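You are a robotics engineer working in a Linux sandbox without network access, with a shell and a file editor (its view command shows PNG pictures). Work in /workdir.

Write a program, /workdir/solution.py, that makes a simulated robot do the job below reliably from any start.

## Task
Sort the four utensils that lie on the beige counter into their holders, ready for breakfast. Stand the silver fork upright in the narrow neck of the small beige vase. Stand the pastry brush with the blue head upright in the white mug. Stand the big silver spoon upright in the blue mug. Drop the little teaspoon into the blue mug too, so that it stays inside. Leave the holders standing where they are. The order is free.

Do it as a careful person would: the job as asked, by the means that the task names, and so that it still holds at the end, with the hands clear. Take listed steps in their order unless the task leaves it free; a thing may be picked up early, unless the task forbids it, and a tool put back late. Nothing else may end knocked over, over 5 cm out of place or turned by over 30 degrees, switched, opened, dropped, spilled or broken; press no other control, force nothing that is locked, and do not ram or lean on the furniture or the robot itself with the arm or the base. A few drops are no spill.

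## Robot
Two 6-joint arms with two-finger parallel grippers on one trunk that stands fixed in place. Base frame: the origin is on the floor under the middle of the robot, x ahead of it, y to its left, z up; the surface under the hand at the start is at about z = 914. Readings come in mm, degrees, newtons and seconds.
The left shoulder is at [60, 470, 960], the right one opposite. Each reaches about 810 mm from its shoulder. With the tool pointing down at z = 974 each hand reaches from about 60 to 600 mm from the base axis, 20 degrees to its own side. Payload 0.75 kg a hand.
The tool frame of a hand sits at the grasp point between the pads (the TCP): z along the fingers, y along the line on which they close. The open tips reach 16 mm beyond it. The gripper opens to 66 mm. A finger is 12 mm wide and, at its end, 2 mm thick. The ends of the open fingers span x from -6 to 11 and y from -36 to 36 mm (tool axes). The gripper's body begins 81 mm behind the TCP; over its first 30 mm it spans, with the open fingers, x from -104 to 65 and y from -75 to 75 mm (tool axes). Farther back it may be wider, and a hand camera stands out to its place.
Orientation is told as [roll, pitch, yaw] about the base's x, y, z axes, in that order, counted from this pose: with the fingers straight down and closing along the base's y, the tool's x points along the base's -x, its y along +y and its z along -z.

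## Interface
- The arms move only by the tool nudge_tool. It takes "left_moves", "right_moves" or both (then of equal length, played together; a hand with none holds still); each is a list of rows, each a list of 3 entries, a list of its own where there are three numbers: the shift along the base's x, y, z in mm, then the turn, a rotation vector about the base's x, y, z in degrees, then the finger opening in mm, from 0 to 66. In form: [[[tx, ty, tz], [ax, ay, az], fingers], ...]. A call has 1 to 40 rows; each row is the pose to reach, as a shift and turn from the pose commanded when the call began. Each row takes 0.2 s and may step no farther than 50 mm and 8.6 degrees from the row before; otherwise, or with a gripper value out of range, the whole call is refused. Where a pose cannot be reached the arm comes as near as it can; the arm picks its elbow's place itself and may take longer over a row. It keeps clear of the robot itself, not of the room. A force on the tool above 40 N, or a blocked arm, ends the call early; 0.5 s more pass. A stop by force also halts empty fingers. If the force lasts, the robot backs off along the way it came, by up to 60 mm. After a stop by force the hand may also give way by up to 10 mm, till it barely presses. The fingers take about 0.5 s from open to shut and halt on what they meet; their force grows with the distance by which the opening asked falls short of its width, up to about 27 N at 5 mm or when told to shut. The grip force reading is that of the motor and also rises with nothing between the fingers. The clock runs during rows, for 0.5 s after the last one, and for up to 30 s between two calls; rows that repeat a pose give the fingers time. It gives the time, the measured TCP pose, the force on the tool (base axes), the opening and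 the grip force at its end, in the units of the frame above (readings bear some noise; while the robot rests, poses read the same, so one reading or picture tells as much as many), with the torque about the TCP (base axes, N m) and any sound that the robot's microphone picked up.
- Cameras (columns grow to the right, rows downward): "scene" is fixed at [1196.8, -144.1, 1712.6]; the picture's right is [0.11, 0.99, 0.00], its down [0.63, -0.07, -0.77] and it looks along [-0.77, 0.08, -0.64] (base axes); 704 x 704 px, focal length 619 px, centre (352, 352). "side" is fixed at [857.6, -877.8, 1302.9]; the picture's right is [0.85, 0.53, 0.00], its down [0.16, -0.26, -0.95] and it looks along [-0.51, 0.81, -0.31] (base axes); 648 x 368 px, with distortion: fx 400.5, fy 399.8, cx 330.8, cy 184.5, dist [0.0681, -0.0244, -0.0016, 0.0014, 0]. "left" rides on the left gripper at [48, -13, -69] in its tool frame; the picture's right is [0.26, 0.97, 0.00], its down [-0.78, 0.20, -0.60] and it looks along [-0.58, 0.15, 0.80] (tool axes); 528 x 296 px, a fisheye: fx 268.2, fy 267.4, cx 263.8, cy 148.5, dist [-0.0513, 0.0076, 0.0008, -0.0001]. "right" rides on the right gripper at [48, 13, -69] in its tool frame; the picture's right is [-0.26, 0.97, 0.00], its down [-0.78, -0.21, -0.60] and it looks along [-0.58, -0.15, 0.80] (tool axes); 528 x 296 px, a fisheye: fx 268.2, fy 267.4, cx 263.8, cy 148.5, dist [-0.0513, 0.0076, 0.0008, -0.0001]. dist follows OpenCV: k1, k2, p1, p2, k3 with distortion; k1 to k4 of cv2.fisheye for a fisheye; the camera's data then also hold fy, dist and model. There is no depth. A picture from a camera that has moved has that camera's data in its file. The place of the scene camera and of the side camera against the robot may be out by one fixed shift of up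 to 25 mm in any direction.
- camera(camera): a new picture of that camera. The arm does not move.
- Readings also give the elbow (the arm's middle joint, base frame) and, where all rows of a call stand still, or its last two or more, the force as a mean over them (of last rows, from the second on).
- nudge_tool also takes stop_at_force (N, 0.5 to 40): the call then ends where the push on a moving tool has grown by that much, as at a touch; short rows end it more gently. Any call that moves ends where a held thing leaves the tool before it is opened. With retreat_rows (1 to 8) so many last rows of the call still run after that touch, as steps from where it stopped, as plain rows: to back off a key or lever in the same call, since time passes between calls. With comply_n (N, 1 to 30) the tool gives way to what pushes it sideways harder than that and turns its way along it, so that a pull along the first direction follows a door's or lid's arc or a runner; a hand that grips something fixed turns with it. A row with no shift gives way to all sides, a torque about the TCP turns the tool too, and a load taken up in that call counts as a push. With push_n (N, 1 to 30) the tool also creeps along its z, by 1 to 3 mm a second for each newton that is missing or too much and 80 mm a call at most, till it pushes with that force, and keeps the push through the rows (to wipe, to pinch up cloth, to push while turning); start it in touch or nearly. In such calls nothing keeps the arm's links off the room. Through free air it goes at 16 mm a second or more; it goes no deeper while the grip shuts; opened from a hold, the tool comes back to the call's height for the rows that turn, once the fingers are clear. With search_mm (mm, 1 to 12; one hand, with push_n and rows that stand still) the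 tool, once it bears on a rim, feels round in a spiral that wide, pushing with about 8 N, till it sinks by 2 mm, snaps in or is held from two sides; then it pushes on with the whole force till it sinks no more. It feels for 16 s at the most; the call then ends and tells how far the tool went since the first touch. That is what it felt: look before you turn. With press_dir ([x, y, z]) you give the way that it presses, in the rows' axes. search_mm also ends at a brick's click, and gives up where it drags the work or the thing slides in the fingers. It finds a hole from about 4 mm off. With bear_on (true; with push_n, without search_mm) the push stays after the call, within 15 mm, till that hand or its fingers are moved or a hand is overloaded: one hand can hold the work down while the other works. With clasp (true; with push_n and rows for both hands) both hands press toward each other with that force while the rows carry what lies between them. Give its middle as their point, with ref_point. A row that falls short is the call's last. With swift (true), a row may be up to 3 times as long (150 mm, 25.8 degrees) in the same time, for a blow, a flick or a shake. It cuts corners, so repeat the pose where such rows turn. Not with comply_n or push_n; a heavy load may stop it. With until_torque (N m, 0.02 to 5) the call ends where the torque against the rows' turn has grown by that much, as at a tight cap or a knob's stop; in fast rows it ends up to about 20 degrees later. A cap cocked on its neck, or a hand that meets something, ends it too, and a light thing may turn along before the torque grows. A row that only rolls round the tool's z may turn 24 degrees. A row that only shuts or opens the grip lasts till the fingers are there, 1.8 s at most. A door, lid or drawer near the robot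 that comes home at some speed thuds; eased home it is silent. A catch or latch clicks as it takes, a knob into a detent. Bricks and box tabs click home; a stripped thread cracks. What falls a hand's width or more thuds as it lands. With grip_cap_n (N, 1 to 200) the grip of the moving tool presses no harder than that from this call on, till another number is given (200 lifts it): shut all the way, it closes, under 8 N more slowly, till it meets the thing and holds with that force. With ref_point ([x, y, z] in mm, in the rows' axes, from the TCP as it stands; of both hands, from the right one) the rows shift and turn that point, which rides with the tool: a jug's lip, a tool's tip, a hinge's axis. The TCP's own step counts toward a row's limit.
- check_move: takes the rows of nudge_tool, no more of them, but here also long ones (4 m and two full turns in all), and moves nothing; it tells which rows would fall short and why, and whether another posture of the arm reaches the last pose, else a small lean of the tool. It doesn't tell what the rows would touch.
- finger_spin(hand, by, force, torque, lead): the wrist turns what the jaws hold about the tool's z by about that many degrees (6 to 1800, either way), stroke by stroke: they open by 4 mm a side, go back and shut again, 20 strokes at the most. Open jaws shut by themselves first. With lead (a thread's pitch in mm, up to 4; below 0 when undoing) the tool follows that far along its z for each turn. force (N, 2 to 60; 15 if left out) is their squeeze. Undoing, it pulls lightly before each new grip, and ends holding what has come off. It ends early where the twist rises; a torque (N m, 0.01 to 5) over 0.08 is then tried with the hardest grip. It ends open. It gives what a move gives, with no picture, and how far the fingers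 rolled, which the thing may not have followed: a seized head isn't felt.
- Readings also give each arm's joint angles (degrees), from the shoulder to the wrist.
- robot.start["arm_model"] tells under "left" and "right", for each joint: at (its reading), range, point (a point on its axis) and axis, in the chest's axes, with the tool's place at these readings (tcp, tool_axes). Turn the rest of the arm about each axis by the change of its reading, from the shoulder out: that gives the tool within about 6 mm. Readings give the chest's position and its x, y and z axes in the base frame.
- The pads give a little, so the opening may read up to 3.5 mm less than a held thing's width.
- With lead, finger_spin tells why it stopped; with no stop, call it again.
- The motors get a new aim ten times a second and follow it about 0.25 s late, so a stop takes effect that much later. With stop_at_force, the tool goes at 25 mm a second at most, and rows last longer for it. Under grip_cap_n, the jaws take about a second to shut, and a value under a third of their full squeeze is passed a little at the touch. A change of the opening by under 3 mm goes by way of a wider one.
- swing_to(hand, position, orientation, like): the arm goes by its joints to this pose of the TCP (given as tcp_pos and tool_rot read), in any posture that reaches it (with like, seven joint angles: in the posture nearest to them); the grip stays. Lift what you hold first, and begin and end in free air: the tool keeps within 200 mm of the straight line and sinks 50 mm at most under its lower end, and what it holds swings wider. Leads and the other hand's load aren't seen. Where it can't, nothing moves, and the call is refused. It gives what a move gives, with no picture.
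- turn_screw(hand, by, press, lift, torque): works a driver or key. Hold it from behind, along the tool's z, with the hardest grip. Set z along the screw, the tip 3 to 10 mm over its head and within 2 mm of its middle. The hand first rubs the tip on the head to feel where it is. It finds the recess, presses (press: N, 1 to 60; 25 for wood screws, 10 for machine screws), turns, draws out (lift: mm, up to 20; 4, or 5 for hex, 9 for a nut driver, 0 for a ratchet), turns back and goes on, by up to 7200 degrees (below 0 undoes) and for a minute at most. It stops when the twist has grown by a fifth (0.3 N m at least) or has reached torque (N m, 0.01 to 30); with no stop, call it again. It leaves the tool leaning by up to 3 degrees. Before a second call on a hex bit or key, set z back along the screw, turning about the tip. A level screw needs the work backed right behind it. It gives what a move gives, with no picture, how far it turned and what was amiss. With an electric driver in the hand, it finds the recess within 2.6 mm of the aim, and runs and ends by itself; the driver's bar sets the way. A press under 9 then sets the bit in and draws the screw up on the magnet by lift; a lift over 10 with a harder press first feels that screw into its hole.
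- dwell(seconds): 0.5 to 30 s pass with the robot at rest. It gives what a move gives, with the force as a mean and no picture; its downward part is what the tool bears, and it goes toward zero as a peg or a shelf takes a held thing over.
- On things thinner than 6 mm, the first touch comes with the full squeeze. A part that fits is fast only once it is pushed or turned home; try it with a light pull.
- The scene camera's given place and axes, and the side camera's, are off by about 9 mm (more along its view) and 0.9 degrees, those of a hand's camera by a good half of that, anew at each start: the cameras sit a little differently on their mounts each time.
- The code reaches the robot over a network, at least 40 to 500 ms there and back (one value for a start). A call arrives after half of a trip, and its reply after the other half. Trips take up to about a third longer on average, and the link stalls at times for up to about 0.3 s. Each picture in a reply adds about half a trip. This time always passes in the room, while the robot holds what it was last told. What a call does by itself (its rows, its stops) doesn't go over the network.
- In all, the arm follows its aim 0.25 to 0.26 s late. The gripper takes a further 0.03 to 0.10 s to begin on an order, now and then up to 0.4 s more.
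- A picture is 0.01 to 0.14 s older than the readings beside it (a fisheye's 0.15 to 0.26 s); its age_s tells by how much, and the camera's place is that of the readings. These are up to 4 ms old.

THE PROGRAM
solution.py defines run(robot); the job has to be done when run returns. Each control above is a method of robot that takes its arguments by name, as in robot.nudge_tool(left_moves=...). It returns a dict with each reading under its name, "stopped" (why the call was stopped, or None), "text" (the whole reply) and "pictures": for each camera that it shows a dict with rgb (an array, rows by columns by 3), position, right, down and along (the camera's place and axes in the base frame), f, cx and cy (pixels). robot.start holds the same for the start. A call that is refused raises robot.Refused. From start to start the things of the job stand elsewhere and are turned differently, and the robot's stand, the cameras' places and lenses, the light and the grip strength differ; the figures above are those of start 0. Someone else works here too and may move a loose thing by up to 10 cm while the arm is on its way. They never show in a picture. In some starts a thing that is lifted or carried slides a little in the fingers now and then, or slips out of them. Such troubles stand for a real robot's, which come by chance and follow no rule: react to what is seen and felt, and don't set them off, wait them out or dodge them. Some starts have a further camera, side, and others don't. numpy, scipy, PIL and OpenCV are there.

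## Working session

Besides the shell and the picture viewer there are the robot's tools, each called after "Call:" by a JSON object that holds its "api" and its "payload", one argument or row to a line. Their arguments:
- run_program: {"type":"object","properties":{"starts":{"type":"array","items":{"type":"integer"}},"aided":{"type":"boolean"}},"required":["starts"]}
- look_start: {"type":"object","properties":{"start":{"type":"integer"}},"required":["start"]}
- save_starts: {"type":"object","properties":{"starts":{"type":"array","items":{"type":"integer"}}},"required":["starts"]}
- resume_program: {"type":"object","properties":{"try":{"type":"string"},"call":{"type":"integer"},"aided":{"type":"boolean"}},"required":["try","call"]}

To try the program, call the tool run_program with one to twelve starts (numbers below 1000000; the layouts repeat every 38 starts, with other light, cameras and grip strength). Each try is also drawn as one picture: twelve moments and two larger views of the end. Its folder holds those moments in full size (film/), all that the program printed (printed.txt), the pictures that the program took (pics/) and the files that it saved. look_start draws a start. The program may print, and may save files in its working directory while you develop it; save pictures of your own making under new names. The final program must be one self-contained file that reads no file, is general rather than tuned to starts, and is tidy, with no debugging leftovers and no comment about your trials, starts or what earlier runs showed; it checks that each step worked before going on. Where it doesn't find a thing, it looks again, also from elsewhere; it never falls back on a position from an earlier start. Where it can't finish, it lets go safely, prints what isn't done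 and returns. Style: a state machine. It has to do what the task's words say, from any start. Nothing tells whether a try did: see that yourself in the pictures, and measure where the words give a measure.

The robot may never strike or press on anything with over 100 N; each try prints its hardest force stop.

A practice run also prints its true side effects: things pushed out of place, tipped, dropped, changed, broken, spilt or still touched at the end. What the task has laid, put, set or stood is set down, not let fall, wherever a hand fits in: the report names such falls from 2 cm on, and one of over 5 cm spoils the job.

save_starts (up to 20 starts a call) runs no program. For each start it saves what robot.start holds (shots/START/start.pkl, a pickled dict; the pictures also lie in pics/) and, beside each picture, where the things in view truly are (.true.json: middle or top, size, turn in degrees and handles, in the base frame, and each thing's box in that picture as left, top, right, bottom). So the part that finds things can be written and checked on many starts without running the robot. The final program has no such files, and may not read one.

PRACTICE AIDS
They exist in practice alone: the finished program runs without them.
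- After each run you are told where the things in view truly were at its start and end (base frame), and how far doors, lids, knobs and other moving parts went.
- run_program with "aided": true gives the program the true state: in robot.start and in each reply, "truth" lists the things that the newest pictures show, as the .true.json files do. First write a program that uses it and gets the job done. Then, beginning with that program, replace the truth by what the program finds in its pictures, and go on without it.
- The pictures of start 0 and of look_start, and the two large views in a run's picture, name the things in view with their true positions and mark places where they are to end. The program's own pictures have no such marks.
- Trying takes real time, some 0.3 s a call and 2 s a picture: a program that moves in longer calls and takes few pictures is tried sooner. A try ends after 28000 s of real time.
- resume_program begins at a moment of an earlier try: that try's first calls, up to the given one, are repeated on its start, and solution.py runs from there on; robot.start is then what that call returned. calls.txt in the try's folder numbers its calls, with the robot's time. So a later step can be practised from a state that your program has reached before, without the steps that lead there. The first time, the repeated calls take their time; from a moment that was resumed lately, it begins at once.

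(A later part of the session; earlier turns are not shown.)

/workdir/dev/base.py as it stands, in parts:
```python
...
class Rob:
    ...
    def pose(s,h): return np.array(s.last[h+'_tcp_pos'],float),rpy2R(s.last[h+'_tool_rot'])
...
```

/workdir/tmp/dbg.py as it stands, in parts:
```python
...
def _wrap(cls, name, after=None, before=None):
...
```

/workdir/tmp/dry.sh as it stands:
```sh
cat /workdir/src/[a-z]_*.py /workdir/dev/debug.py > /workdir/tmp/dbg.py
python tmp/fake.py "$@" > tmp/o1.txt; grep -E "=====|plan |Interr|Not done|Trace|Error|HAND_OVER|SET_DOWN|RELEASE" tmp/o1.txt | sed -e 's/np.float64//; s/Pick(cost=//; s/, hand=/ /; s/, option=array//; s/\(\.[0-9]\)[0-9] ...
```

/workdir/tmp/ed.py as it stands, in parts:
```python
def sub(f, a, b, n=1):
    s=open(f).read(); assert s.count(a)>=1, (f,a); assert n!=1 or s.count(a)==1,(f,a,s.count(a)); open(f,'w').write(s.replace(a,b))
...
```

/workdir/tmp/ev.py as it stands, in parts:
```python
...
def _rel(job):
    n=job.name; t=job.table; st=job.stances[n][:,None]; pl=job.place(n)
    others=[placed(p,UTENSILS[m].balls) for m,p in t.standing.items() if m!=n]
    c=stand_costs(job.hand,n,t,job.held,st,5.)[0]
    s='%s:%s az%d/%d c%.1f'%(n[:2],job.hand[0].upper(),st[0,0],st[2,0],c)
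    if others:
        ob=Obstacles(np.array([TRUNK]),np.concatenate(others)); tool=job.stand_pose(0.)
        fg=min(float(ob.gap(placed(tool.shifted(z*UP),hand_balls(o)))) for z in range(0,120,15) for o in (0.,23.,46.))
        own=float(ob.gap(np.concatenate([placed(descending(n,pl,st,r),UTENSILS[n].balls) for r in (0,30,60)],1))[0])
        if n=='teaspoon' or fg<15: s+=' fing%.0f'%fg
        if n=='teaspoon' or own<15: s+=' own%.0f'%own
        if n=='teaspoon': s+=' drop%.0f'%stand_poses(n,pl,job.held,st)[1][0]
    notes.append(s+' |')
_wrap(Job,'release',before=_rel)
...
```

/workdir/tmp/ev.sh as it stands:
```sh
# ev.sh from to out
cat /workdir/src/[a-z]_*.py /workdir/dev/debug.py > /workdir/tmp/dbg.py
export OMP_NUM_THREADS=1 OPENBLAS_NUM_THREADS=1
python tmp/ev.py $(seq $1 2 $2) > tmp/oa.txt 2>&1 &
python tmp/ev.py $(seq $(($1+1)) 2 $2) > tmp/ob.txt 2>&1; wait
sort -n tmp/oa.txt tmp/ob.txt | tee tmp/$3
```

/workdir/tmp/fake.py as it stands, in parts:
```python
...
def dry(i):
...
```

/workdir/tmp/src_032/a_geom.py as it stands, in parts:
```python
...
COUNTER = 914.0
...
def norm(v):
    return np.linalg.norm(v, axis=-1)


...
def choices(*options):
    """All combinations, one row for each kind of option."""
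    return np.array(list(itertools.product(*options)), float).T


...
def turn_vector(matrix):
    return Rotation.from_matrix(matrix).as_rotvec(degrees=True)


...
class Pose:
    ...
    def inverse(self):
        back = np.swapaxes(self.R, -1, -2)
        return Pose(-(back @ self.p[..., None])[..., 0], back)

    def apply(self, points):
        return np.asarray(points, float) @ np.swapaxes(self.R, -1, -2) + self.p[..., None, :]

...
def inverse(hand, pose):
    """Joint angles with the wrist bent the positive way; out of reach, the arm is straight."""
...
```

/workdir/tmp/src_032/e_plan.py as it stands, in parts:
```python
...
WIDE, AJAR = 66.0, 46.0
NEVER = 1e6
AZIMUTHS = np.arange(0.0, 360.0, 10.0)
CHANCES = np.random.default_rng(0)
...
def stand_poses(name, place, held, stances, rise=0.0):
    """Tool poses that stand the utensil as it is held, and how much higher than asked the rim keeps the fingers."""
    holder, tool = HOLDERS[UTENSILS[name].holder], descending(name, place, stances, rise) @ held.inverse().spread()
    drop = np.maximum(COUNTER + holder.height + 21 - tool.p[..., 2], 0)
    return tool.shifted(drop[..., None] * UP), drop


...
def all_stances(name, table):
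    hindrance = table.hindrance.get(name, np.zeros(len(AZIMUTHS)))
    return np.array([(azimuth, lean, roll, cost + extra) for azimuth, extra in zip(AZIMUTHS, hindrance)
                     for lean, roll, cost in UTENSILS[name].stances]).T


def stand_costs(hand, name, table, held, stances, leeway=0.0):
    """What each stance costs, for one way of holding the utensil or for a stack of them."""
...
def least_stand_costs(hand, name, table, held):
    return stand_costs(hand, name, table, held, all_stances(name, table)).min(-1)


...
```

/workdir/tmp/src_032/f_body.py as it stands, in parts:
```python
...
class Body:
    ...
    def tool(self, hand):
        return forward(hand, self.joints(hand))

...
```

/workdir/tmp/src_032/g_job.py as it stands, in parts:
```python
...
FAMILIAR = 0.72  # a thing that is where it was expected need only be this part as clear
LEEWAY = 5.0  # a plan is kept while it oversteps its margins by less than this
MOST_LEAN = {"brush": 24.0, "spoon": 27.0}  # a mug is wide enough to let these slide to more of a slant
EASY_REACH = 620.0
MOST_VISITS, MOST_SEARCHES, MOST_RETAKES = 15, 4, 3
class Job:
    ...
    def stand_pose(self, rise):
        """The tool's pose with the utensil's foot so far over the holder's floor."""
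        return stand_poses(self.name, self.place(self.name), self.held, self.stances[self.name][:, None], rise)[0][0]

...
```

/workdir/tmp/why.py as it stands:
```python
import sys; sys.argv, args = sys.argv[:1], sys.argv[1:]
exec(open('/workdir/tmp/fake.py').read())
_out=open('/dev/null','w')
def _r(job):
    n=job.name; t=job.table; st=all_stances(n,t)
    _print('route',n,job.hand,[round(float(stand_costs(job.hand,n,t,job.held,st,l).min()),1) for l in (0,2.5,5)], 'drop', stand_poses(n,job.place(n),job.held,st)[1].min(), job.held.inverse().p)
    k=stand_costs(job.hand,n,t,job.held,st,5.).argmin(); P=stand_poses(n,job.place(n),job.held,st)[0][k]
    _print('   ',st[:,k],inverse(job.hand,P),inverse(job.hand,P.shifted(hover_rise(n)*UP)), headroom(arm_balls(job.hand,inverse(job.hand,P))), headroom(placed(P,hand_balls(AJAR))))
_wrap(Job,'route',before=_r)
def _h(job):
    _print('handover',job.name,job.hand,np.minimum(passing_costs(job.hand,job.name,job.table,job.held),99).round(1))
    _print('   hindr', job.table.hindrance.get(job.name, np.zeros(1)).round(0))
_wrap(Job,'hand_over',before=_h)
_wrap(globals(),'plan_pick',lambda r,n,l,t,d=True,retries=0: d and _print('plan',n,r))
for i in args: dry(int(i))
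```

View /workdir/tmp/m.png

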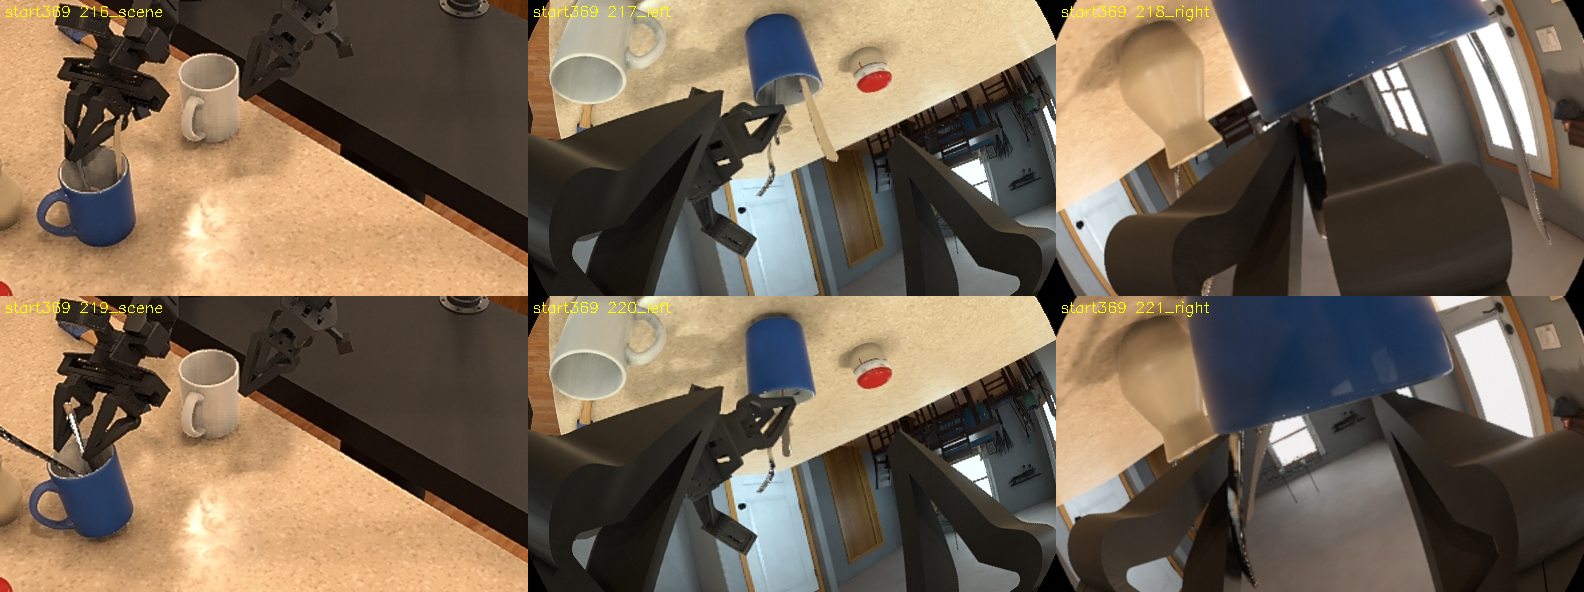

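```bash
cd /workdir && grep -n "def apply" -A6 src/a_geom.py && PYTHONPATH=tmp python - <<'E'
from ed import *
sub('src/e_plan.py','''    drop = np.maximum(COUNTER + holder.height + 21 - tool.p[..., 2], 0)
''','''    drop = np.maximum(COUNTER + holder.height + RIM_CLEARANCE - tool.apply(PAD_CORNERS)[..., 2].min(-1), 0)
''')
sub('src/e_plan.py','''NEVER = 1e6
''','''PAD_CORNERS = choices((-6, 6), (-AJAR / 2 - 3, AJAR / 2 + 3), (0, 16)).T
RIM_CLEARANCE = 14.0
NEVER = 1e6
''')
sub('tmp/ev.py',"""        if n=='teaspoon': s+=' drop%.0f'%stand_poses(n,pl,job.held,st)[1][0]
""","""    s+=' d%.0f'%stand_poses(n,pl,job.held,st)[1][0]+' t%.0f'%np.degrees(np.arcsin(-job.stand_pose(0.).R[2,2]))
""")
E
grep -n "def choices" -A4 src/a_geom.py; bash tmp/ev.sh 0 37 out4.txt | cut -c1-200
```

```text
112:    def apply(self, points):
113-        return np.asarray(points, float) @ np.swapaxes(self.R, -1, -2) + self.p[..., None, :]
114-
115-    def point(self, local):
116-        return self.p + self.R @ np.asarray(local, float)
117-
118-    def distance(self, other):
72:def choices(*options):
73-    """All combinations, one row for each kind of option."""
74-    return np.array(list(itertools.product(*options)), float).T
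75-
76-
0  116 12s fo:R az240/0 c0.3 d3 t8 | br:R az250/0 c0.0 d0 t33 | H sp:R az90/0 c0.0 d0 t23 | te:L az270/270 c3.1 fing33 own-6 d14 t17 |
Interrupted in approach: the arm fell short
Interrupted in carry: the arm fell short
Interrupted in carry: the arm fell short
Interrupted in carry: the arm fell short
1  118 11s H fo:L az290/0 c0.2 d4 t22 | br:R az120/180 c0.0 d0 t47 | sp:L az110/0 c0.0 d0 t26 | te:L az270/270 c3.2 fing27 own-6 d13 t16 |
2  136 20s H fo:L az310/0 c0.2 d8 t32 | br:R az100/180 c0.0 d0 t37 | SET sp:L az80/0 c0.0 d0 t-13 | te:L az260/270 c3.1 fing34 own-6 d12 t17 |
3  109 11s fo:R az250/0 c0.3 d2 t8 | br:R az110/180 c0.0 d0 t17 | sp:L az60/0 c0.5 d0 t-22 | te:L az210/0 c2.3 fing19 own-6 d7 t12 |
4  121 10s H fo:L az120/180 c0.9 d4 t8 | rec br:R az170/0 c0.5 d0 t-16 | sp:L az100/0 c0.0 d0 t6 | te:L az250/270 c3.4 fing17 own-7 d14 t8 |
5  108 11s fo:R az240/0 c0.4 d3 t9 | br:R az160/0 c0.0 d0 t4 | sp:L az90/0 c0.0 d0 t16 | te:L az260/270 c3.1 fing29 own-6 d14 t16 |
6  108 11s fo:R az270/0 c0.2 d4 t18 | br:R az290/0 c0.0 d0 t-6 | sp:L az100/0 c0.0 d0 t26 | te:L az260/270 c3.2 fing27 own-6 d14 t17 |
7  116 11s H fo:L az300/0 c0.8 d9 t12 | br:L az140/0 c0.2 d0 t33 | sp:L az90/0 c0.0 d0 t6 | te:L az270/270 c3.1 fing34 own-6 d14 t17 |
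8  109 13s fo:R az250/0 c0.2 d4 t18 | br:R az160/0 c0.1 d0 t-16 | sp:L az90/0 c0.0 d0 t6 | te:L az270/270 c3.1 fing27 own-6 d13 t16 |
9  117 10s H fo:L az120/180 c0.7 d5 t18 | br:R az260/0 c0.0 d0 t3 | sp:L az80/0 c0.0 d0 t-14 | te:L az220/0 c2.4 fing48 own-7 d7 t12 |
10  109 9s fo:R az250/0 c0.5 d2 t-12 | sp:L az100/0 c0.0 d0 t-14 | te:L az250/270 c3.5 fing21 own-7 d15 t7 | br:R az270/0 c0.0 d0 t23 |
11  120 12s H fo:L az350/0 c0.4 d6 t22 | br:R az170/0 c1.0 d2 t-16 | sp:L az100/0 c0.0 d0 t6 | te:L az260/270 c3.2 fing22 own-6 d13 t16 |
12  108 14s fo:R az270/0 c0.2 d3 t18 | br:R az290/0 c0.0 d0 t-6 | sp:L az70/0 c0.0 d0 t-14 | te:L az210/0 c2.6 fing49 own-7 d8 t3 |
13  116 13s fo:R az240/0 c0.5 d1 t-2 | br:R az300/0 c0.0 d0 t13 | H sp:R az30/0 c0.3 d0 t13 | te:L az200/0 c2.1 fing62 own-6 d8 t13 |
14  105 13s fo:R az250/0 c0.2 d4 t18 | br:R az150/0 c0.0 d0 t24 | sp:L az60/0 c0.1 d0 t-13 | te:L az200/0 c3.0 fing13 own-7 d11 t-17 |
15  106 13s fo:R az260/0 c0.2 d3 t18 | br:R az290/0 c0.0 d0 t-16 | sp:L az180/0 c0.4 d0 t-23 | te:L az0/90 c3.0 fing34 own-6 d14 t17 |
16  109 11s fo:R az260/0 c0.2 d3 t18 | br:R az270/0 c0.0 d0 t-6 | sp:L az90/0 c0.1 d0 t-13 | te:L az240/270 c3.6 fing20 own-7 d16 t7 |
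17  107 12s fo:R az240/0 c0.4 d3 t8 | br:R az280/0 c0.0 d0 t23 | sp:L az80/0 c0.0 d0 t-14 | te:L az220/0 c2.4 fing47 own-7 d7 t12 |
18  107 11s fo:R az250/0 c0.2 d4 t18 | br:R az120/180 c0.0 d0 t37 | sp:L az210/0 c0.1 d0 t-13 | te:L az70/0 c3.0 fing46 own-7 d11 t-17 |
19  106 10s fo:R az240/0 c0.2 d3 t18 | br:R az270/0 c0.0 d0 t23 | sp:L az90/0 c0.0 d0 t-4 | te:L az260/270 c3.1 fing30 own-6 d14 t17 |
20  105 13s fo:R az260/0 c0.2 d3 t18 | br:R az280/0 c0.0 d0 t13 | sp:L az80/0 c0.0 d0 t6 | te:L az260/270 c3.1 fing33 own-6 d13 t17 |
21  107 12s fo:R az240/0 c0.2 d3 t18 | br:R az170/0 c0.4 d0 t-16 | sp:L az100/0 c0.0 d0 t6 | te:L az270/270 c3.1 fing31 own-6 d14 t16 |
22  113 13s fo:R az270/0 c0.2 d4 t18 | br:R az100/180 c0.0 d0 t37 | sp:L az60/0 c0.1 d0 t-13 | te:L az240/270 c3.1 fing18 own-6 d14 t17 |
23  107 13s fo:R az150/90 c5.0 d9 t25 | br:R az180/0 c0.0 d0 t-6 | sp:L az80/0 c0.0 d0 t-4 | te:L az290/270 c3.4 fing19 own-7 d15 t8 |
24  134 14s fo:R az180/0 c0.2 d3 t18 | br:R az160/0 c0.0 d0 t-6 | H sp:R az20/0 c0.0 d0 t23 | rec H te:R az190/180 c3.0 fing36 own-4 d21 t20 |
25  113 11s fo:R az240/0 c0.2 d3 t18 | rec br:R az210/0 c0.1 d0 t-16 | sp:L az70/0 c0.0 d0 t6 | te:L az230/270 c3.2 fing29 own-6 d13 t26 |
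26  124 9s H sp:R az250/180 c10.1 d0 t10 | te:L az120/0 c3.5 fing47 own-7 d9 t-8 | fo:R az250/0 c0.7 d2 t-12 | H br:L az140/180 c0.5 d0 t-8 |
27  116 9s fo:R az180/0 c0.2 d3 t18 | sp:L az110/0 c0.0 d0 t-13 | H te:R az280/90 c3.2 fing28 own-6 d20 t22 | br:R az180/0 c0.0 d0 t-7 |
28  107 11s fo:R az240/0 c2.9 d2 t8 | br:R az280/0 c0.0 d0 t4 | sp:L az80/0 c0.6 d0 t-23 | te:L az260/270 c3.1 fing33 own-6 d14 t17 |
29  106 12s fo:R az260/0 c0.5 d1 t-2 | br:R az300/0 c0.0 d0 t-17 | sp:L az100/0 c0.0 d0 t26 | te:L az240/270 c3.9 fing16 own-7 d15 t8 |
30  106 12s fo:R az250/0 c0.2 d4 t18 | br:R az290/0 c0.0 d0 t-17 | sp:L az80/0 c0.4 d0 t-23 | te:L az240/270 c3.2 fing30 own-6 d13 t15 |
31  109 10s fo:R az260/0 c0.3 d2 t8 | br:R az10/180 c0.0 d0 t17 | sp:L az70/0 c0.0 d0 t6 | te:L az210/0 c2.4 fing49 own-7 d7 t12 |
32  132 21s H fo:L az130/180 c0.7 d5 t18 | br:R az260/0 c0.0 d0 t23 | sp:L az200/0 c0.0 d0 t-13 | SET te:L az60/0 c2.4 fing52 own-7 d7 t12 |
33  140 15s SET SET fo:R az230/0 c0.7 d1 t-12 | br:R az290/0 c0.0 d0 t-6 | sp:L az80/0 c0.0 d0 t-14 | te:L az260/270 c3.1 fing34 own-6 d13 t16 |
34  135 12s H fo:L az120/180 c0.9 d4 t8 | H br:L az170/180 c0.0 d0 t33 | sp:L az80/0 c0.0 d0 t6 | H te:R az220/180 c3.3 fing22 own-5 d15 t9 |
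35  104 10s fo:R az250/0 c0.3 d2 t8 | br:R az310/180 c0.0 d0 t27 | sp:L az80/0 c0.0 d0 t-13 | te:L az260/270 c3.1 fing34 own-6 d14 t17 |
36  124 8s fo:R az260/0 c0.2 d3 t18 | sp:L az90/0 c0.0 d0 t6 | te:L az260/270 c3.1 fing30 own-6 d15 t17 | H rec br:L az140/180 c0.1 d0 t33 |
37  118 14s fo:R az240/0 c0.2 d5 t19 | br:R az280/0 c0.0 d0 t-6 | H sp:R az30/0 c0.0 d0 t33 | te:L az230/270 c3.2 fing35 own-6 d14 t17 |
```

```bash
cd /workdir && bash tmp/dry.sh 4 24 25 36 >/dev/null; grep -B6 -A6 "Interrupted" tmp/o1.txt | cut -c1-170; python tmp/why.py 33 32 23 2>&1 | cut -c1-200 | head -50
```

```text
   [50] reach r [ 562.52 -149.7   933.09] err [-0.35 -0.33 -7.76] 0.8 F 0 w 38.8
   [51] grip r 0 -> 5.0/20.0 F 0 z 925.3
   [52] reach r [ 562.52 -149.7   963.09] err [0.01 0.01 0.45] 0.0 F 0 w 5.0
   [53] reach r [ 551.98 -156.42 1013.09] err [-0.08  0.13  0.1 ] 0.0 F 0 w 5.0
[53] t=160 real=3 cpu=3 ROUTE brush right [0. 7. 0. 0.]
[53] t=160 real=3 cpu=3 CARRY brush right [170.   7.   0.   0.]
Interrupted in carry: the arm fell short
[55] t=167 real=3 cpu=3 RECOVER brush right [170.   7.   0.   0.]
   [56] grip r 0 -> 5.0/20.0 F 0 z 1165.6
   [57] grip l 46 -> 46.0/20.0 F 0 z 1154.0
[57] t=169 real=3 cpu=3 ROUTE brush right [170.   7.   0.   0.]
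[57] t=169 real=3 cpu=3 CARRY brush right [170.   7.   0.   0.]
   [58] glide r vias 0 to [  63.   36.   61. -110.   69.  103.] err [ 0.06 -0.15  0.39]
--
   [39] reach r [458.62 -61.3  931.84] err [-0.28 -0.25 -5.77] 0.6 F 0 w 40.0
   [40] grip r 0 -> 5.0/20.0 F 0 z 926.1
   [41] reach r [458.62 -61.3  961.84] err [ 0.15 -0.12  0.46] 0.1 F 0 w 5.0
   [42] reach r [ 449.89  -70.25 1011.84] err [ 0.47 -0.45  0.09] 0.1 F 0 w 5.0
[42] t=118 real=23 cpu=24 ROUTE brush right [0. 7. 0. 0.]
[42] t=118 real=23 cpu=24 CARRY brush right [210.   7.   0.   0.]
Interrupted in carry: the arm fell short
[44] t=125 real=24 cpu=24 RECOVER brush right [210.   7.   0.   0.]
   [45] grip r 0 -> 5.0/20.0 F 0 z 1172.0
   [46] grip l 46 -> 46.0/20.0 F 0 z 1156.2
[46] t=127 real=24 cpu=24 ROUTE brush right [210.   7.   0.   0.]
[46] t=127 real=24 cpu=24 CARRY brush right [210.   7.   0.   0.]
   [47] glide r vias 0 to [  65.   24.   79. -130.   46.  129.] err [ 0.43 -0.47  0.41]
plan fork Pick(cost=np.float64(1.5580318542359852), hand='right', option=array([106.,   0.,   7.,   0.]))
route fork right [1000000.0, 1000000.0, 1000000.0] drop 0.6541195002147333 [106.42  -0.02  12.33]
    [0. 7. 0. 0.] [ 35.22  75.36  11.31 101.48 151.46 -78.67] [ 35.22  69.04  11.31 112.21 149.61 -66.35] 10.662644932122134 31.47143510080423
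plan fork Pick(cost=np.float64(1.061670278764428), hand='right', option=array([106., -10.,   0.,   0.]))
route fork right [1000000.0, 1000000.0, 0.9] drop 2.3182381742651614 [104.52   0.01  13.  ]
    [230.   7.   0.   0.] [  40.17   59.16   45.84  160.23   28.16 -160.54] [  40.17   54.09   34.79  138.75   14.01 -137.74] 23.34510667181428 18.929773670562213
plan fork Pick(cost=np.float64(1.2935497219361713), hand='right', option=array([106., -10.,  -7.,   0.]))
route fork right [1000000.0, 0.9, 0.7] drop 2.331937164360397 [104.61   0.23  13.91]
    [240.   7.   0.   0.] [  38.82   59.66   44.62  150.9    29.07 -151.1 ] [  38.82   55.     32.83  124.05   16.58 -122.23] 22.965396250954313 19.37348952123091
plan brush Pick(cost=np.float64(0.0), hand='right', option=array([124.,   0.,   0.,   0.]))
route brush right [0.0, 0.0, 0.0] drop 0.0 [123.85   0.04  11.5 ]
    [200.   7.   0.   0.] [  72.84   11.19  126.59 -122.87   71.31  145.45] [  72.84   -2.18  117.97 -114.15   60.69  124.32] 50.39938576264149 43.26350079563201
plan spoon Pick(cost=np.float64(0.0), hand='left', option=array([130.,   0.,   0.,   0.]))
route spoon left [0.0, 0.0, 0.0] drop 0.0 [130.3    0.03  12.02]
    [70. 14.  0.  0.] [ -24.73   34.52   90.85 -103.82   94.44  125.51] [ -24.73   24.75   84.06 -104.49   90.36  109.45] 39.97861189446826 38.63153305572723
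plan teaspoon Pick(cost=np.float64(3.1549884485577326), hand='left', option=array([103.,  20.,   0., 180.]))
route teaspoon left [3.1, 3.1, 3.1] drop 7.079408531228069 [108.75  -0.05  14.52]
    [260.  13. 270.   1.] [-72.19  22.24  91.31  83.28  62.26  85.09] [-72.19  16.98  77.47  74.12  66.05 105.91] 46.2450022346153 36.766216408104924
plan fork Pick(cost=np.float64(5.79394033691532), hand='right', option=array([ 56., -20.,   0., 180.]))
route fork right [2000000.0, 2000000.0, 2000000.0] drop 53.83142633233888 [51.54  0.07 12.31]
    [0. 7. 0. 0.] [ 36.21  79.21  11.31 123.16 138.4  115.74] [ 36.21  73.27  11.31 128.28 134.93 122.76] 2.9515175037896597 -53.973882326234616
handover fork right [99.  99.   1.6 99.  99.  99.   1.   1.2 99.  99.   1.1  2.6 99.  99.   0.9  0.9 99.  99.   1.5 99. ]
   hindr [0.]
route fork left [1.0, 0.7, 0.6] drop 0.9138354427984723 [105.74   0.    12.29]
    [310.   7.   0.   0.] [-19.09  47.74  51.43 -82.05  30.49  87.67] [-19.09  49.15  27.9  -52.23  39.47  51.76] 31.6024898695905 56.993162266295144
plan brush Pick(cost=np.float64(0.2856496230503856), hand='right', option=array([124.,  30.,   0., 180.]))
route brush right [0.0, 0.0, 0.0] drop 0.0 [132.59  -0.06  13.67]
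    [250.   7.   0.   0.] [30.27 23.84 81.95 72.84 38.36 93.29] [ 30.27  21.47  64.27  53.37  47.64 119.61] 45.5212576714099 62.441455971754294
plan spoon Pick(cost=np.float64(0.0), hand='left', option=array([130.,   0.,   0.,   0.]))
route spoon left [0.0, 0.0, 0.0] drop 0.0 [129.71  -0.03  11.5 ]
    [80. 14.  0.  0.] [ -14.13   33.78   91.62 -103.1    93.86  125.32] [ -14.13   24.06   84.66 -103.65   89.97  109.08] 40.398356280373264 39.29507706301024
plan teaspoon Pick(cost=np.float64(7.383438549076384), hand='left', option=array([91.,  0., 20.,  0.]))
route teaspoon left [4.4, 3.9, 3.6] drop 24.17021167857706 [90.19 -0.17  6.85]
    [50. 15.  0.  0.] [ -15.37   45.32   75.43 -101.88  102.32  112.91] [ -15.37   35.95   69.87 -104.62   98.87   98.13] 33.24202752670533 18.880117615428844
plan fork Pick(cost=np.float64(2.6842118304416043), hand='right', option=array([106.,  20.,  -7.,   0.]))
route fork right [1000000.1, 5.8, 2.5] drop 4.26421669658987 [107.63   0.17  13.56]
    [220.   7.   0.   0.] [ 61.64  40.21  60.59 -70.51  28.63  78.18] [ 61.64  39.93  40.24 -44.56  40.07  47.14] 36.55720568817787 70.16416271382525
plan brush Pick(cost=np.float64(0.03351510034467723), hand='right', option=array([124.,   0.,   0.,   0.]))
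route brush right [0.0, 0.0, 0.0] drop 0.0 [123.74   0.04  10.85]
    [180.   7.   0.   0.] [  76.39   31.91   90.91 -102.5    82.41  124.42] [ 76.39  23.08  82.61 -99.74  79.08 107.39] 41.441672177859914 43.186796159646406
plan spoon Pick(cost=np.float64(0.43302685263547824), hand='left', option=array([130.,  10.,   7.,   0.]))
route spoon left [0.0, 0.0, 0.0] drop 0.0 [132.22  -0.69  12.68]
    [70. 14.  0.  0.] [-22.47  17.18 112.89 -98.72  85.61 129.13] [-22.47   6.63 103.71 -96.74  82.93 109.48] 48.3340776844384 53.56312016053687
plan teaspoon Pick(cost=np.float64(3.457096529551026), hand='left', option=array([103.,  10.,   0.,   0.]))
route teaspoon left [3.5, 3.4, 3.4] drop 9.514418730250554 [104.97  -0.    12.56]
    [250.  13. 270.   1.] [ -76.38    9.96  117.3   104.01   60.2  -115.71] [-76.38   0.39 106.08  91.37  57.38 -91.59] 50.76609830456766 60.036410121643485
```

```bash
cd /workdir && sed -n 120,200p src/a_geom.py
```

```text
        return norm(self.p - other.p) + norm(turn_vector(self.R @ other.R.T))

    def shifted(self, shift):
        return Pose(self.p + shift, self.R)

    def adjusted(self, change):
        """Shifted by change[:3] and turned about its own place by change[3:]."""
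        return Pose(self.p + change[:3], turn(change[3:]) @ self.R)


# ---------------------------------------------------------------- kinematics

TOOL_DOWN = np.diag([-1.0, 1.0, -1.0])
TOOL_IN_LINK = np.array([[0.0, 0.0, 1.0], [0.0, 1.0, 0.0], [-1.0, 0.0, 0.0]])
UPPER_ARM = np.array([60.0, 0.0, 300.0])
FOREARM = 300.0
WRIST_TO_TCP = 200.0
SHOULDER = {hand: np.array([60.0, 470.0 * SIDE[hand], 960.0]) for hand in HANDS}


def arm_joints(hand, q):
    """Elbow, wrist and the forearm's axes for joint angles q (waist first)."""
    waist = about(2, q[..., 0])
    elbow = SHOULDER[hand] + waist @ about(1, q[..., 1]) @ UPPER_ARM
    forearm = waist @ about(1, q[..., 1] + q[..., 2] - 90.0)
    return elbow, elbow + FOREARM * forearm[..., 0], forearm


def forward(hand, q):
    _, wrist, forearm = arm_joints(hand, q)
    R = forearm @ about(0, q[..., 3]) @ about(1, q[..., 4]) @ about(0, q[..., 5]) @ TOOL_IN_LINK
    return Pose(wrist + WRIST_TO_TCP * R[..., 2], R)


def inverse(hand, pose):
    """Joint angles with the wrist bent the positive way; out of reach, the arm is straight."""
    w = pose.p - WRIST_TO_TCP * pose.R[..., 2] - SHOULDER[hand]
    upper, span = norm(UPPER_ARM), norm(w)
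    crank = np.degrees(np.arctan2(UPPER_ARM[0], UPPER_ARM[2]))

    def corner(a, b, opposite):
        return np.degrees(np.arccos(np.clip((a * a + b * b - opposite ** 2) / (2 * a * b), -1, 1)))

    waist = bearing(w)
    shoulder = np.degrees(np.arctan2(norm(w[..., :2]), w[..., 2])) - corner(upper, span, FOREARM) - crank
    elbow = 180.0 - corner(upper, FOREARM, span) + crank
    forearm = about(2, waist) @ about(1, shoulder + elbow - 90.0)
    W = np.swapaxes(forearm, -1, -2) @ pose.R @ TOOL_IN_LINK.T
    wrist = np.degrees([np.arctan2(W[..., 1, 0], -W[..., 2, 0]),
                        np.arccos(np.clip(W[..., 0, 0], -1, 1)),
                        np.arctan2(W[..., 0, 1], W[..., 0, 2])])
    return np.stack([waist, shoulder, elbow, *wrist], -1)


def read_pose(reply, hand):
    R = Rotation.from_euler("xyz", reply[f"{hand}_tool_rot"], degrees=True).as_matrix()
    return Pose(reply[f"{hand}_tcp_pos"], R @ TOOL_DOWN)


# ------------------------------------------------------------------- cameras

class View:
    """One picture with the lens and the pose of its camera."""

    def __init__(self, name, picture):
        self.name = name
        self.rgb = np.ascontiguousarray(picture["rgb"])
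        axes = np.column_stack([picture["right"], picture["down"], picture["along"]])
        self.stated = Pose(picture["position"], Rotation.from_matrix(axes).as_matrix())
        self.pose = self.stated
        self.focal = np.array([picture["f"], picture.get("fy", picture["f"])], float)
        self.centre = np.array([picture["cx"], picture["cy"]], float) - 0.5
        self.fisheye = picture["dist"] if picture.get("model") == "fisheye" else None
        self.joints = None
        self.robot = np.zeros((0, 4))
        self.cache = {}

    def stretch(self, angle):
        return np.polyval([*self.fisheye[::-1], 1.0], angle * angle)

    def project(self, points, pose=None):
```

```bash
cd /workdir && cat > tmp/why2.py <<'E'
import sys; sys.argv, args = sys.argv[:1], sys.argv[1:]
exec(open('/workdir/tmp/fake.py').read())
_out=open('/dev/null','w')
def _c(b,h,pose):
    e=b.tool(h).p-pose.p; F=b.robot.r
    if norm(e)>12: _print(b.robot.n,h,'err',e,'cmd true-reckoned',F.cmd[h].p-b.arms[h].command.p,turn_vector(F.cmd[h].R@b.arms[h].command.R.T),'q',b.arms[h].q,'want',inverse(h,pose),'cmd',inverse(h,b.arms[h].command),'trim',b.arms[h].trim)
_wrap(Body,'check_arrival',before=_c)
for i in args: dry(int(i))
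E
python tmp/why2.py 4 25 2>&1 | cut -c1-400
```

```text
54 right err [  4.     7.63 -23.82] cmd true-reckoned [ 0.15  0.03 -0.15] [-0.    0.02  0.  ] q [  63.09   38.14   60.54 -109.78   69.31  102.73] want [  63.1    35.87   60.56 -109.79   69.32  102.73] cmd [  63.25   35.42   60.61 -110.45   69.19  102.9 ] trim [0. 0. 0. 0. 0. 0.]
Interrupted in carry: the arm fell short
2 left err [  7.5   -1.97 -11.48] cmd true-reckoned [ 2.35 -2.71 -7.22] [-0.55  0.63 -0.97] q [  1.11  10.51  56.4  -42.15  86.65 -93.22] want [  1.   9.  56. -41.  87. -94.] cmd [  1.15   8.84  55.25 -41.48  86.67 -94.17] trim [0. 0. 0. 0. 0. 0.]
43 right err [  4.12   7.24 -23.67] cmd true-reckoned [ 0.53 -0.29 -0.15] [-0.    0.09  0.05] q [  64.43   26.3    79.25 -129.64   45.46  128.81] want [  64.51   24.2    79.22 -129.62   45.6   128.72] cmd [  64.66   23.83   79.27 -130.07   45.56  128.89] trim [0. 0. 0. 0. 0. 0.]
Interrupted in carry: the arm fell short
71 left err [  7.22  -1.9  -10.55] cmd true-reckoned [-0.38 -0.18  0.04] [-0.03 -0.05 -0.03] q [-13.7   -5.68 104.34 -82.57  94.96 -81.91] want [-13.66  -7.22 104.29 -83.14  95.39 -82.3 ] cmd [-13.51  -7.2  104.34 -83.28  95.22 -82.13] trim [0. 0. 0. 0. 0. 0.]
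```

```bash
cd /workdir && PYTHONPATH=tmp python - <<'E'
from ed import *
sub('src/g_job.py','''LEEWAY = 5.0  # a plan is kept while it oversteps its margins by less than this
''','')
sub('src/e_plan.py','''NEVER = 1e6
''','''LEEWAY = 5.0  # a plan is kept while it oversteps its margins by less than this
NEVER = 1e6
''')
sub('src/e_plan.py','''    return stand_costs(hand, name, table, held, all_stances(name, table)).min(-1)
''','''    """What standing will cost with grips that are yet to be made, and may turn out a little differently."""
    return stand_costs(hand, name, table, held, all_stances(name, table), -LEEWAY / 2).min(-1)
''')
E
bash tmp/ev.sh 0 75 out5.txt | grep -v Interr | cut -c1-200
```

```text
0  116 12s fo:R az230/0 c0.2 d3 t18 | br:R az250/0 c0.0 d0 t33 | H sp:R az90/0 c0.0 d0 t23 | te:L az270/270 c3.1 fing33 own-6 d14 t17 |
1  118 11s H fo:L az290/0 c0.2 d4 t22 | br:R az120/180 c0.0 d0 t47 | sp:L az110/0 c0.0 d0 t26 | te:L az270/270 c3.2 fing27 own-6 d13 t16 |
2  136 19s H fo:L az310/0 c0.2 d8 t32 | br:R az100/180 c0.0 d0 t37 | SET sp:L az80/0 c0.0 d0 t-13 | te:L az260/270 c3.1 fing34 own-6 d12 t17 |
3  109 11s fo:R az250/0 c0.3 d2 t8 | br:R az110/180 c0.0 d0 t17 | sp:L az60/0 c0.5 d0 t-22 | te:L az210/0 c2.3 fing19 own-6 d7 t12 |
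4  123 10s H fo:L az120/180 c0.9 d4 t8 | rec br:R az170/0 c0.5 d0 t-16 | sp:L az100/0 c0.0 d0 t6 | te:L az250/270 c3.3 fing17 own-7 d14 t17 |
5  108 11s fo:R az240/0 c0.4 d3 t9 | br:R az160/0 c0.0 d0 t4 | sp:L az90/0 c0.0 d0 t16 | te:L az260/270 c3.1 fing29 own-6 d14 t16 |
6  108 10s fo:R az270/0 c0.2 d4 t18 | br:R az290/0 c0.0 d0 t-6 | sp:L az100/0 c0.0 d0 t26 | te:L az260/270 c3.2 fing27 own-6 d14 t17 |
7  116 12s H fo:L az120/180 c0.7 d5 t18 | br:L az140/0 c0.2 d0 t33 | sp:L az90/0 c0.0 d0 t6 | te:L az270/270 c3.1 fing34 own-6 d14 t17 |
8  109 12s fo:R az250/0 c0.2 d4 t18 | br:R az160/0 c0.1 d0 t-16 | sp:L az90/0 c0.0 d0 t6 | te:L az270/270 c3.1 fing27 own-6 d13 t16 |
9  119 10s H fo:L az120/180 c0.7 d5 t18 | br:R az260/0 c0.0 d0 t3 | sp:L az80/0 c0.0 d0 t-14 | te:L az220/0 c2.4 fing48 own-7 d7 t12 |
10  109 8s fo:R az250/0 c0.5 d2 t-12 | sp:L az100/0 c0.0 d0 t-14 | te:L az250/270 c3.5 fing21 own-7 d15 t7 | br:R az270/0 c0.0 d0 t23 |
11  120 12s H fo:L az350/0 c0.4 d6 t22 | br:R az170/0 c1.0 d2 t-16 | sp:L az100/0 c0.0 d0 t6 | te:L az260/270 c3.2 fing22 own-6 d13 t16 |
12  108 13s fo:R az270/0 c0.2 d3 t18 | br:R az290/0 c0.0 d0 t-6 | sp:L az70/0 c0.0 d0 t-14 | te:L az210/0 c2.6 fing49 own-7 d8 t3 |
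13  116 11s fo:R az240/0 c0.5 d1 t-2 | br:R az300/0 c0.0 d0 t13 | H sp:R az30/0 c0.3 d0 t13 | te:L az200/0 c2.1 fing62 own-6 d8 t13 |
14  105 12s fo:R az250/0 c0.2 d4 t18 | br:R az150/0 c0.0 d0 t24 | sp:L az60/0 c0.1 d0 t-13 | te:L az200/0 c2.6 fing20 own-7 d10 t-7 |
15  106 12s fo:R az260/0 c0.2 d3 t18 | br:R az290/0 c0.0 d0 t-16 | sp:L az180/0 c0.4 d0 t-23 | te:L az0/90 c3.0 fing34 own-6 d14 t17 |
16  109 10s fo:R az260/0 c0.2 d3 t18 | br:R az270/0 c0.0 d0 t-6 | sp:L az90/0 c0.1 d0 t-13 | te:L az250/270 c3.2 fing26 own-6 d15 t17 |
17  107 11s fo:R az240/0 c0.4 d3 t8 | br:R az280/0 c0.0 d0 t23 | sp:L az80/0 c0.0 d0 t-14 | te:L az220/0 c2.4 fing47 own-7 d7 t12 |
18  107 10s fo:R az250/0 c0.2 d4 t18 | br:R az120/180 c0.0 d0 t37 | sp:L az210/0 c0.1 d0 t-13 | te:L az70/0 c3.0 fing46 own-7 d11 t-17 |
19  106 9s fo:R az240/0 c0.2 d3 t18 | br:R az270/0 c0.0 d0 t23 | sp:L az90/0 c0.0 d0 t-4 | te:L az260/270 c3.1 fing30 own-6 d14 t17 |
20  105 12s fo:R az260/0 c0.2 d3 t18 | br:R az280/0 c0.0 d0 t13 | sp:L az80/0 c0.0 d0 t6 | te:L az260/270 c3.1 fing33 own-6 d13 t17 |
21  107 11s fo:R az240/0 c0.2 d3 t18 | br:R az170/0 c0.4 d0 t-16 | sp:L az100/0 c0.0 d0 t6 | te:L az270/270 c3.1 fing31 own-6 d14 t16 |
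22  113 13s fo:R az270/0 c0.2 d4 t18 | br:R az100/180 c0.0 d0 t37 | sp:L az60/0 c0.1 d0 t-13 | te:L az240/270 c3.1 fing18 own-6 d14 t17 |
23  116 14s H fo:L az270/0 c0.3 d7 t22 | br:R az180/0 c0.0 d0 t-6 | sp:L az80/0 c0.0 d0 t-14 | te:L az290/270 c3.4 fing19 own-7 d15 t8 |
24  134 13s fo:R az180/0 c0.2 d3 t18 | br:R az160/0 c0.0 d0 t-6 | H sp:R az20/0 c0.0 d0 t23 | rec H te:R az190/180 c3.0 fing36 own-4 d21 t20 |
25  112 11s fo:R az240/0 c0.2 d3 t18 | rec br:R az210/0 c0.1 d0 t-16 | sp:L az70/0 c0.0 d0 t6 | te:L az230/270 c3.2 fing29 own-6 d13 t26 |
26  168 17s SET SET SET sp:R az250/0 c0.2 d0 t6 | te:L az120/0 c3.9 fing43 own-8 d9 t-8 | fo:R az250/0 c0.7 d2 t-12 | H br:L az140/180 c0.5 d0 t-7 |
27  115 8s fo:R az180/0 c0.2 d3 t18 | sp:L az110/0 c0.0 d0 t-13 | H te:R az280/90 c3.2 fing28 own-6 d20 t22 | br:R az180/0 c0.0 d0 t-7 |
28  109 10s fo:R az240/0 c2.9 d2 t8 | br:R az280/0 c0.0 d0 t4 | sp:L az80/0 c0.7 d0 t-23 | te:L az260/270 c3.1 fing33 own-6 d14 t17 |
29  103 11s fo:R az260/0 c0.5 d1 t-2 | br:R az300/0 c0.0 d0 t-17 | sp:L az100/0 c0.0 d0 t26 | te:L az240/270 c3.9 fing16 own-7 d15 t8 |
30  107 11s fo:R az250/0 c0.2 d4 t18 | br:R az290/0 c0.0 d0 t-17 | sp:L az80/0 c0.4 d0 t-23 | te:L az240/270 c3.2 fing30 own-6 d13 t15 |
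31  108 10s fo:R az260/0 c0.3 d2 t8 | br:R az10/180 c0.0 d0 t17 | sp:L az70/0 c0.0 d0 t6 | te:L az210/0 c2.4 fing49 own-7 d7 t12 |
32  134 20s H fo:L az130/180 c0.8 d5 t18 | br:R az260/0 c0.0 d0 t23 | sp:L az200/0 c0.0 d0 t-13 | SET te:L az60/0 c2.4 fing52 own-7 d8 t12 |
33  107 12s fo:R az230/0 c0.8 d2 t-13 | br:R az290/0 c0.0 d0 t-6 | sp:L az80/0 c0.0 d0 t-14 | te:L az260/270 c3.1 fing34 own-6 d13 t16 |
34  144 13s H fo:L az120/180 c0.9 d4 t8 | H br:L az170/180 c0.1 d0 t33 | sp:L az80/0 c0.0 d0 t6 | H te:R az220/180 c3.3 fing24 own-5 d14 t9 |
35  105 10s fo:R az250/0 c0.3 d2 t8 | br:R az310/180 c0.0 d0 t27 | sp:L az80/0 c0.0 d0 t-13 | te:L az260/270 c3.1 fing34 own-6 d14 t17 |
36  116 9s fo:R az260/0 c0.2 d3 t18 | sp:L az90/0 c0.0 d0 t6 | te:L az260/270 c3.1 fing31 own-6 d14 t17 | H br:L az140/180 c0.0 d0 t33 |
37  118 14s fo:R az240/0 c0.2 d5 t19 | br:R az280/0 c0.0 d0 t-6 | H sp:R az80/0 c0.0 d0 t43 | te:L az240/270 c3.2 fing27 own-6 d14 t17 |
38  118 12s bl->[402 -39] fo:R az230/0 c0.2 d3 t18 | br:R az250/0 c0.0 d0 t33 | H sp:R az90/0 c0.0 d0 t23 | te:L az250/270 c3.2 fing27 own-6 d14 t17 |
39  119 12s va->[664 183] H fo:L az300/0 c0.3 d7 t22 | br:R az120/180 c0.0 d0 t47 | sp:L az110/0 c0.0 d0 t26 | te:L az270/270 c3.2 fing27 own-6 d13 t16 |
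40  135 22s wh->[ 420 -116] H fo:L az290/0 c0.2 d5 t22 | br:R az120/180 c0.0 d0 t37 | SET sp:L az80/0 c0.0 d0 t-13 | te:L az220/0 c2.5 fing27 own-7 d8 t3 |
41  107 11s wh->[483  49] fo:R az260/0 c0.7 d2 t7 | br:R az80/180 c0.0 d0 t17 | sp:L az60/0 c0.5 d0 t-22 | te:L az210/0 c2.3 fing57 own-6 d7 t12 |
42  121 10s va->[612  79] H fo:L az300/0 c0.3 d6 t22 | rec br:R az170/0 c0.5 d0 t-16 | sp:L az100/0 c0.0 d0 t6 | te:L az250/270 c3.3 fing17 own-7 d14 t17 |
43  108 11s wh->[447 -83] fo:R az240/0 c0.4 d3 t9 | br:R az330/180 c0.0 d0 t28 | sp:L az90/0 c0.0 d0 t16 | te:L az270/270 c3.1 fing34 own-6 d14 t16 |
44  107 10s wh->[327  20] fo:R az270/0 c0.2 d4 t18 | br:R az300/0 c0.0 d0 t-6 | sp:L az100/0 c0.0 d0 t26 | te:L az250/270 c3.2 fing25 own-7 d13 t27 |
45  115 12s va->[677  49] H fo:L az170/180 c0.9 d1 t8 | br:L az140/0 c0.2 d0 t33 | sp:L az90/0 c0.0 d0 t6 | te:L az270/270 c3.1 fing34 own-6 d14 t17 |
46  109 12s wh->[421  -3] fo:R az250/0 c0.2 d4 t18 | br:R az170/0 c0.1 d0 t-16 | sp:L az90/0 c0.0 d0 t6 | te:L az240/270 c3.2 fing24 own-7 d13 t16 |
47  118 12s bl->[448 163] H fo:L az350/0 c0.4 d6 t22 | br:R az260/0 c0.0 d0 t3 | sp:L az80/0 c0.0 d0 t-4 | te:L az220/0 c2.4 fing51 own-7 d7 t12 |
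48  108 12s bl->[472 -51] fo:R az250/0 c0.5 d2 t-12 | br:R az270/0 c0.0 d0 t23 | sp:L az80/0 c0.0 d0 t-14 | te:L az240/270 c3.2 fing27 own-6 d14 t17 |
49  121 11s wh->[462  36] H fo:L az120/180 c0.8 d6 t18 | br:R az170/0 c0.2 d0 t-16 | sp:L az100/0 c0.0 d0 t6 | te:L az270/270 c3.1 fing31 own-6 d13 t16 |
50  107 14s bl->[331  59] fo:R az270/0 c0.2 d3 t18 | br:R az290/0 c0.0 d0 t-6 | sp:L az70/0 c0.0 d0 t-14 | te:L az250/270 c3.1 fing33 own-6 d14 t17 |
51  126 22s bl->[456 149] fo:R az240/0 c0.5 d1 t-2 | br:R az300/0 c0.0 d0 t13 | SET sp:L az80/0 c0.0 d0 t-13 | te:L az220/0 c2.4 fing54 own-7 d8 t13 |
52  106 12s va->[636  -7] fo:R az240/0 c0.3 d2 t8 | br:R az150/0 c0.0 d0 t24 | sp:L az60/0 c0.1 d0 t-13 | te:L az200/0 c2.6 fing20 own-7 d10 t-7 |
53  106 12s va->[513 102] fo:R az210/0 c0.2 d3 t18 | br:R az290/0 c0.0 d0 t-16 | sp:L az180/0 c0.4 d0 t-23 | te:L az0/90 c3.0 fing34 own-6 d14 t17 |
54  113 10s bl->[547  11] sp:L az100/0 c0.0 d0 t-13 | te:L az250/270 c3.2 fing26 own-7 d14 t16 | fo:R az260/0 c0.2 d3 t18 | br:R az270/0 c0.0 d0 t-6 |
55  114 13s va->[649 126] H fo:L az310/0 c0.3 d6 t22 | br:R az280/0 c0.0 d0 t23 | sp:L az80/0 c0.0 d0 t-14 | te:L az220/0 c2.4 fing47 own-7 d8 t12 |
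56  107 9s bl->[553  99] fo:R az250/0 c0.2 d4 t18 | br:R az120/180 c0.0 d0 t37 | sp:L az200/0 c0.0 d0 t-13 | te:L az10/90 c3.4 fing27 own-6 d27 t9 |
57  107 9s bl->[536 -28] fo:R az240/0 c0.2 d3 t18 | sp:L az110/0 c0.0 d0 t-4 | te:L az260/270 c3.5 fing16 own-7 d15 t9 | br:R az270/0 c0.0 d0 t23 |
58  110 13s bl->[367  53] fo:R az260/0 c0.2 d3 t18 | br:R az280/0 c0.0 d0 t13 | sp:L az70/0 c0.0 d0 t-4 | te:L az210/0 c2.6 fing50 own-7 d6 t3 |
59  108 11s wh->[522 -21] fo:R az240/0 c0.2 d3 t18 | br:R az190/0 c0.0 d0 t-6 | sp:L az100/0 c0.0 d0 t6 | te:L az270/270 c3.1 fing31 own-6 d14 t16 |
60  106 14s va->[565 -15] fo:R az260/0 c0.2 d4 t18 | br:R az100/180 c0.0 d0 t37 | sp:L az50/0 c0.1 d0 t-13 | te:L az230/270 c3.1 fing23 own-6 d14 t17 |
61  103 13s va->[580  82] fo:R az240/0 c0.4 d3 t9 | br:R az180/0 c0.0 d0 t-6 | sp:L az80/0 c0.0 d0 t-14 | te:L az290/270 c3.4 fing19 own-7 d15 t8 |
62  128 13s bl->[487 -71] fo:R az240/0 c0.2 d3 t18 | br:R az160/0 c0.0 d0 t-6 | H sp:R az100/0 c0.6 d0 t13 | H te:R az280/180 c2.9 fing48 own-4 d16 t30 |
63  108 10s bl->[322 265] fo:R az240/0 c0.2 d3 t18 | br:R az190/0 c0.1 d0 t-16 | sp:L az80/0 c0.0 d0 t-4 | te:L az220/0 c2.5 fing51 own-7 d8 t12 |
64  152 19s wh->[ 493 -249] SET sp:L az130/0 c0.9 d0 t-13 | H te:R az280/90 c3.4 fing21 own-6 d20 t22 | fo:R az250/0 c0.7 d2 t-12 | rec H SET br:R az270/0 c0.0 d0 t-7 |
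65  120 10s bl->[549  42] fo:R az180/0 c0.2 d3 t18 | sp:L az90/0 c0.0 d0 t-13 | H rec H te:R az260/180 c2.9 fing21 own-4 d14 t20 | br:R az180/0 c0.0 d0 t-7 |
66  118 11s va->[700  77] H fo:L az130/180 c1.2 d8 t8 | br:R az280/0 c0.0 d0 t4 | sp:L az80/0 c0.7 d0 t-23 | te:L az260/270 c3.1 fing33 own-6 d14 t17 |
67  104 11s wh->[413 -50] fo:R az250/0 c0.3 d3 t8 | br:R az280/0 c0.0 d0 t13 | sp:L az100/0 c0.0 d0 t26 | te:L az280/270 c3.2 fing31 own-6 d15 t8 |
68  107 10s wh->[353 -94] fo:R az250/0 c0.2 d4 t18 | br:R az290/0 c0.0 d0 t-7 | sp:L az80/0 c0.5 d0 t-22 | te:L az250/270 c3.1 fing33 own-6 d13 t15 |
69  104 11s va->[665   2] fo:R az240/0 c0.5 d1 t-2 | br:R az10/180 c0.0 d0 t17 | sp:L az70/0 c0.0 d0 t6 | te:L az210/0 c2.4 fing49 own-7 d7 t12 |
70  126 10s wh->[598 -22] H fo:L az130/180 c0.7 d5 t18 | br:R az250/0 c0.0 d0 t13 | sp:L az200/0 c0.0 d0 t-13 | H te:R az340/90 c3.7 fing16 own-7 d21 t12 |
71  109 11s va->[644 -12] fo:R az240/0 c0.3 d2 t8 | br:R az290/0 c0.0 d0 t-6 | sp:L az80/0 c0.0 d0 t-14 | te:L az260/270 c3.1 fing33 own-6 d13 t16 |
72  137 11s va->[673 121] H fo:L az180/180 c0.7 d5 t18 | H rec br:L az170/180 c0.0 d0 t33 | sp:L az80/0 c0.0 d0 t6 | H te:R az220/180 c3.3 fing22 own-5 d14 t9 |
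73  118 10s va->[590  75] H fo:L az310/0 c0.3 d9 t32 | br:R az310/180 c0.0 d0 t27 | sp:L az80/0 c0.0 d0 t-13 | te:L az260/270 c3.1 fing34 own-6 d14 t17 |
74  122 9s bl->[518   3] fo:R az260/0 c0.2 d3 t18 | rec sp:L az80/0 c0.0 d0 t-14 | te:L az250/270 c3.1 fing30 own-6 d14 t17 | H rec br:L az160/180 c0.0 d0 t13 |
75  117 13s wh->[ 553 -127] fo:R az250/0 c0.3 d2 t9 | br:R az280/0 c0.0 d0 t-6 | H sp:R az100/0 c0.0 d0 t53 | te:L az250/270 c3.3 fing25 own-7 d13 t27 |
```

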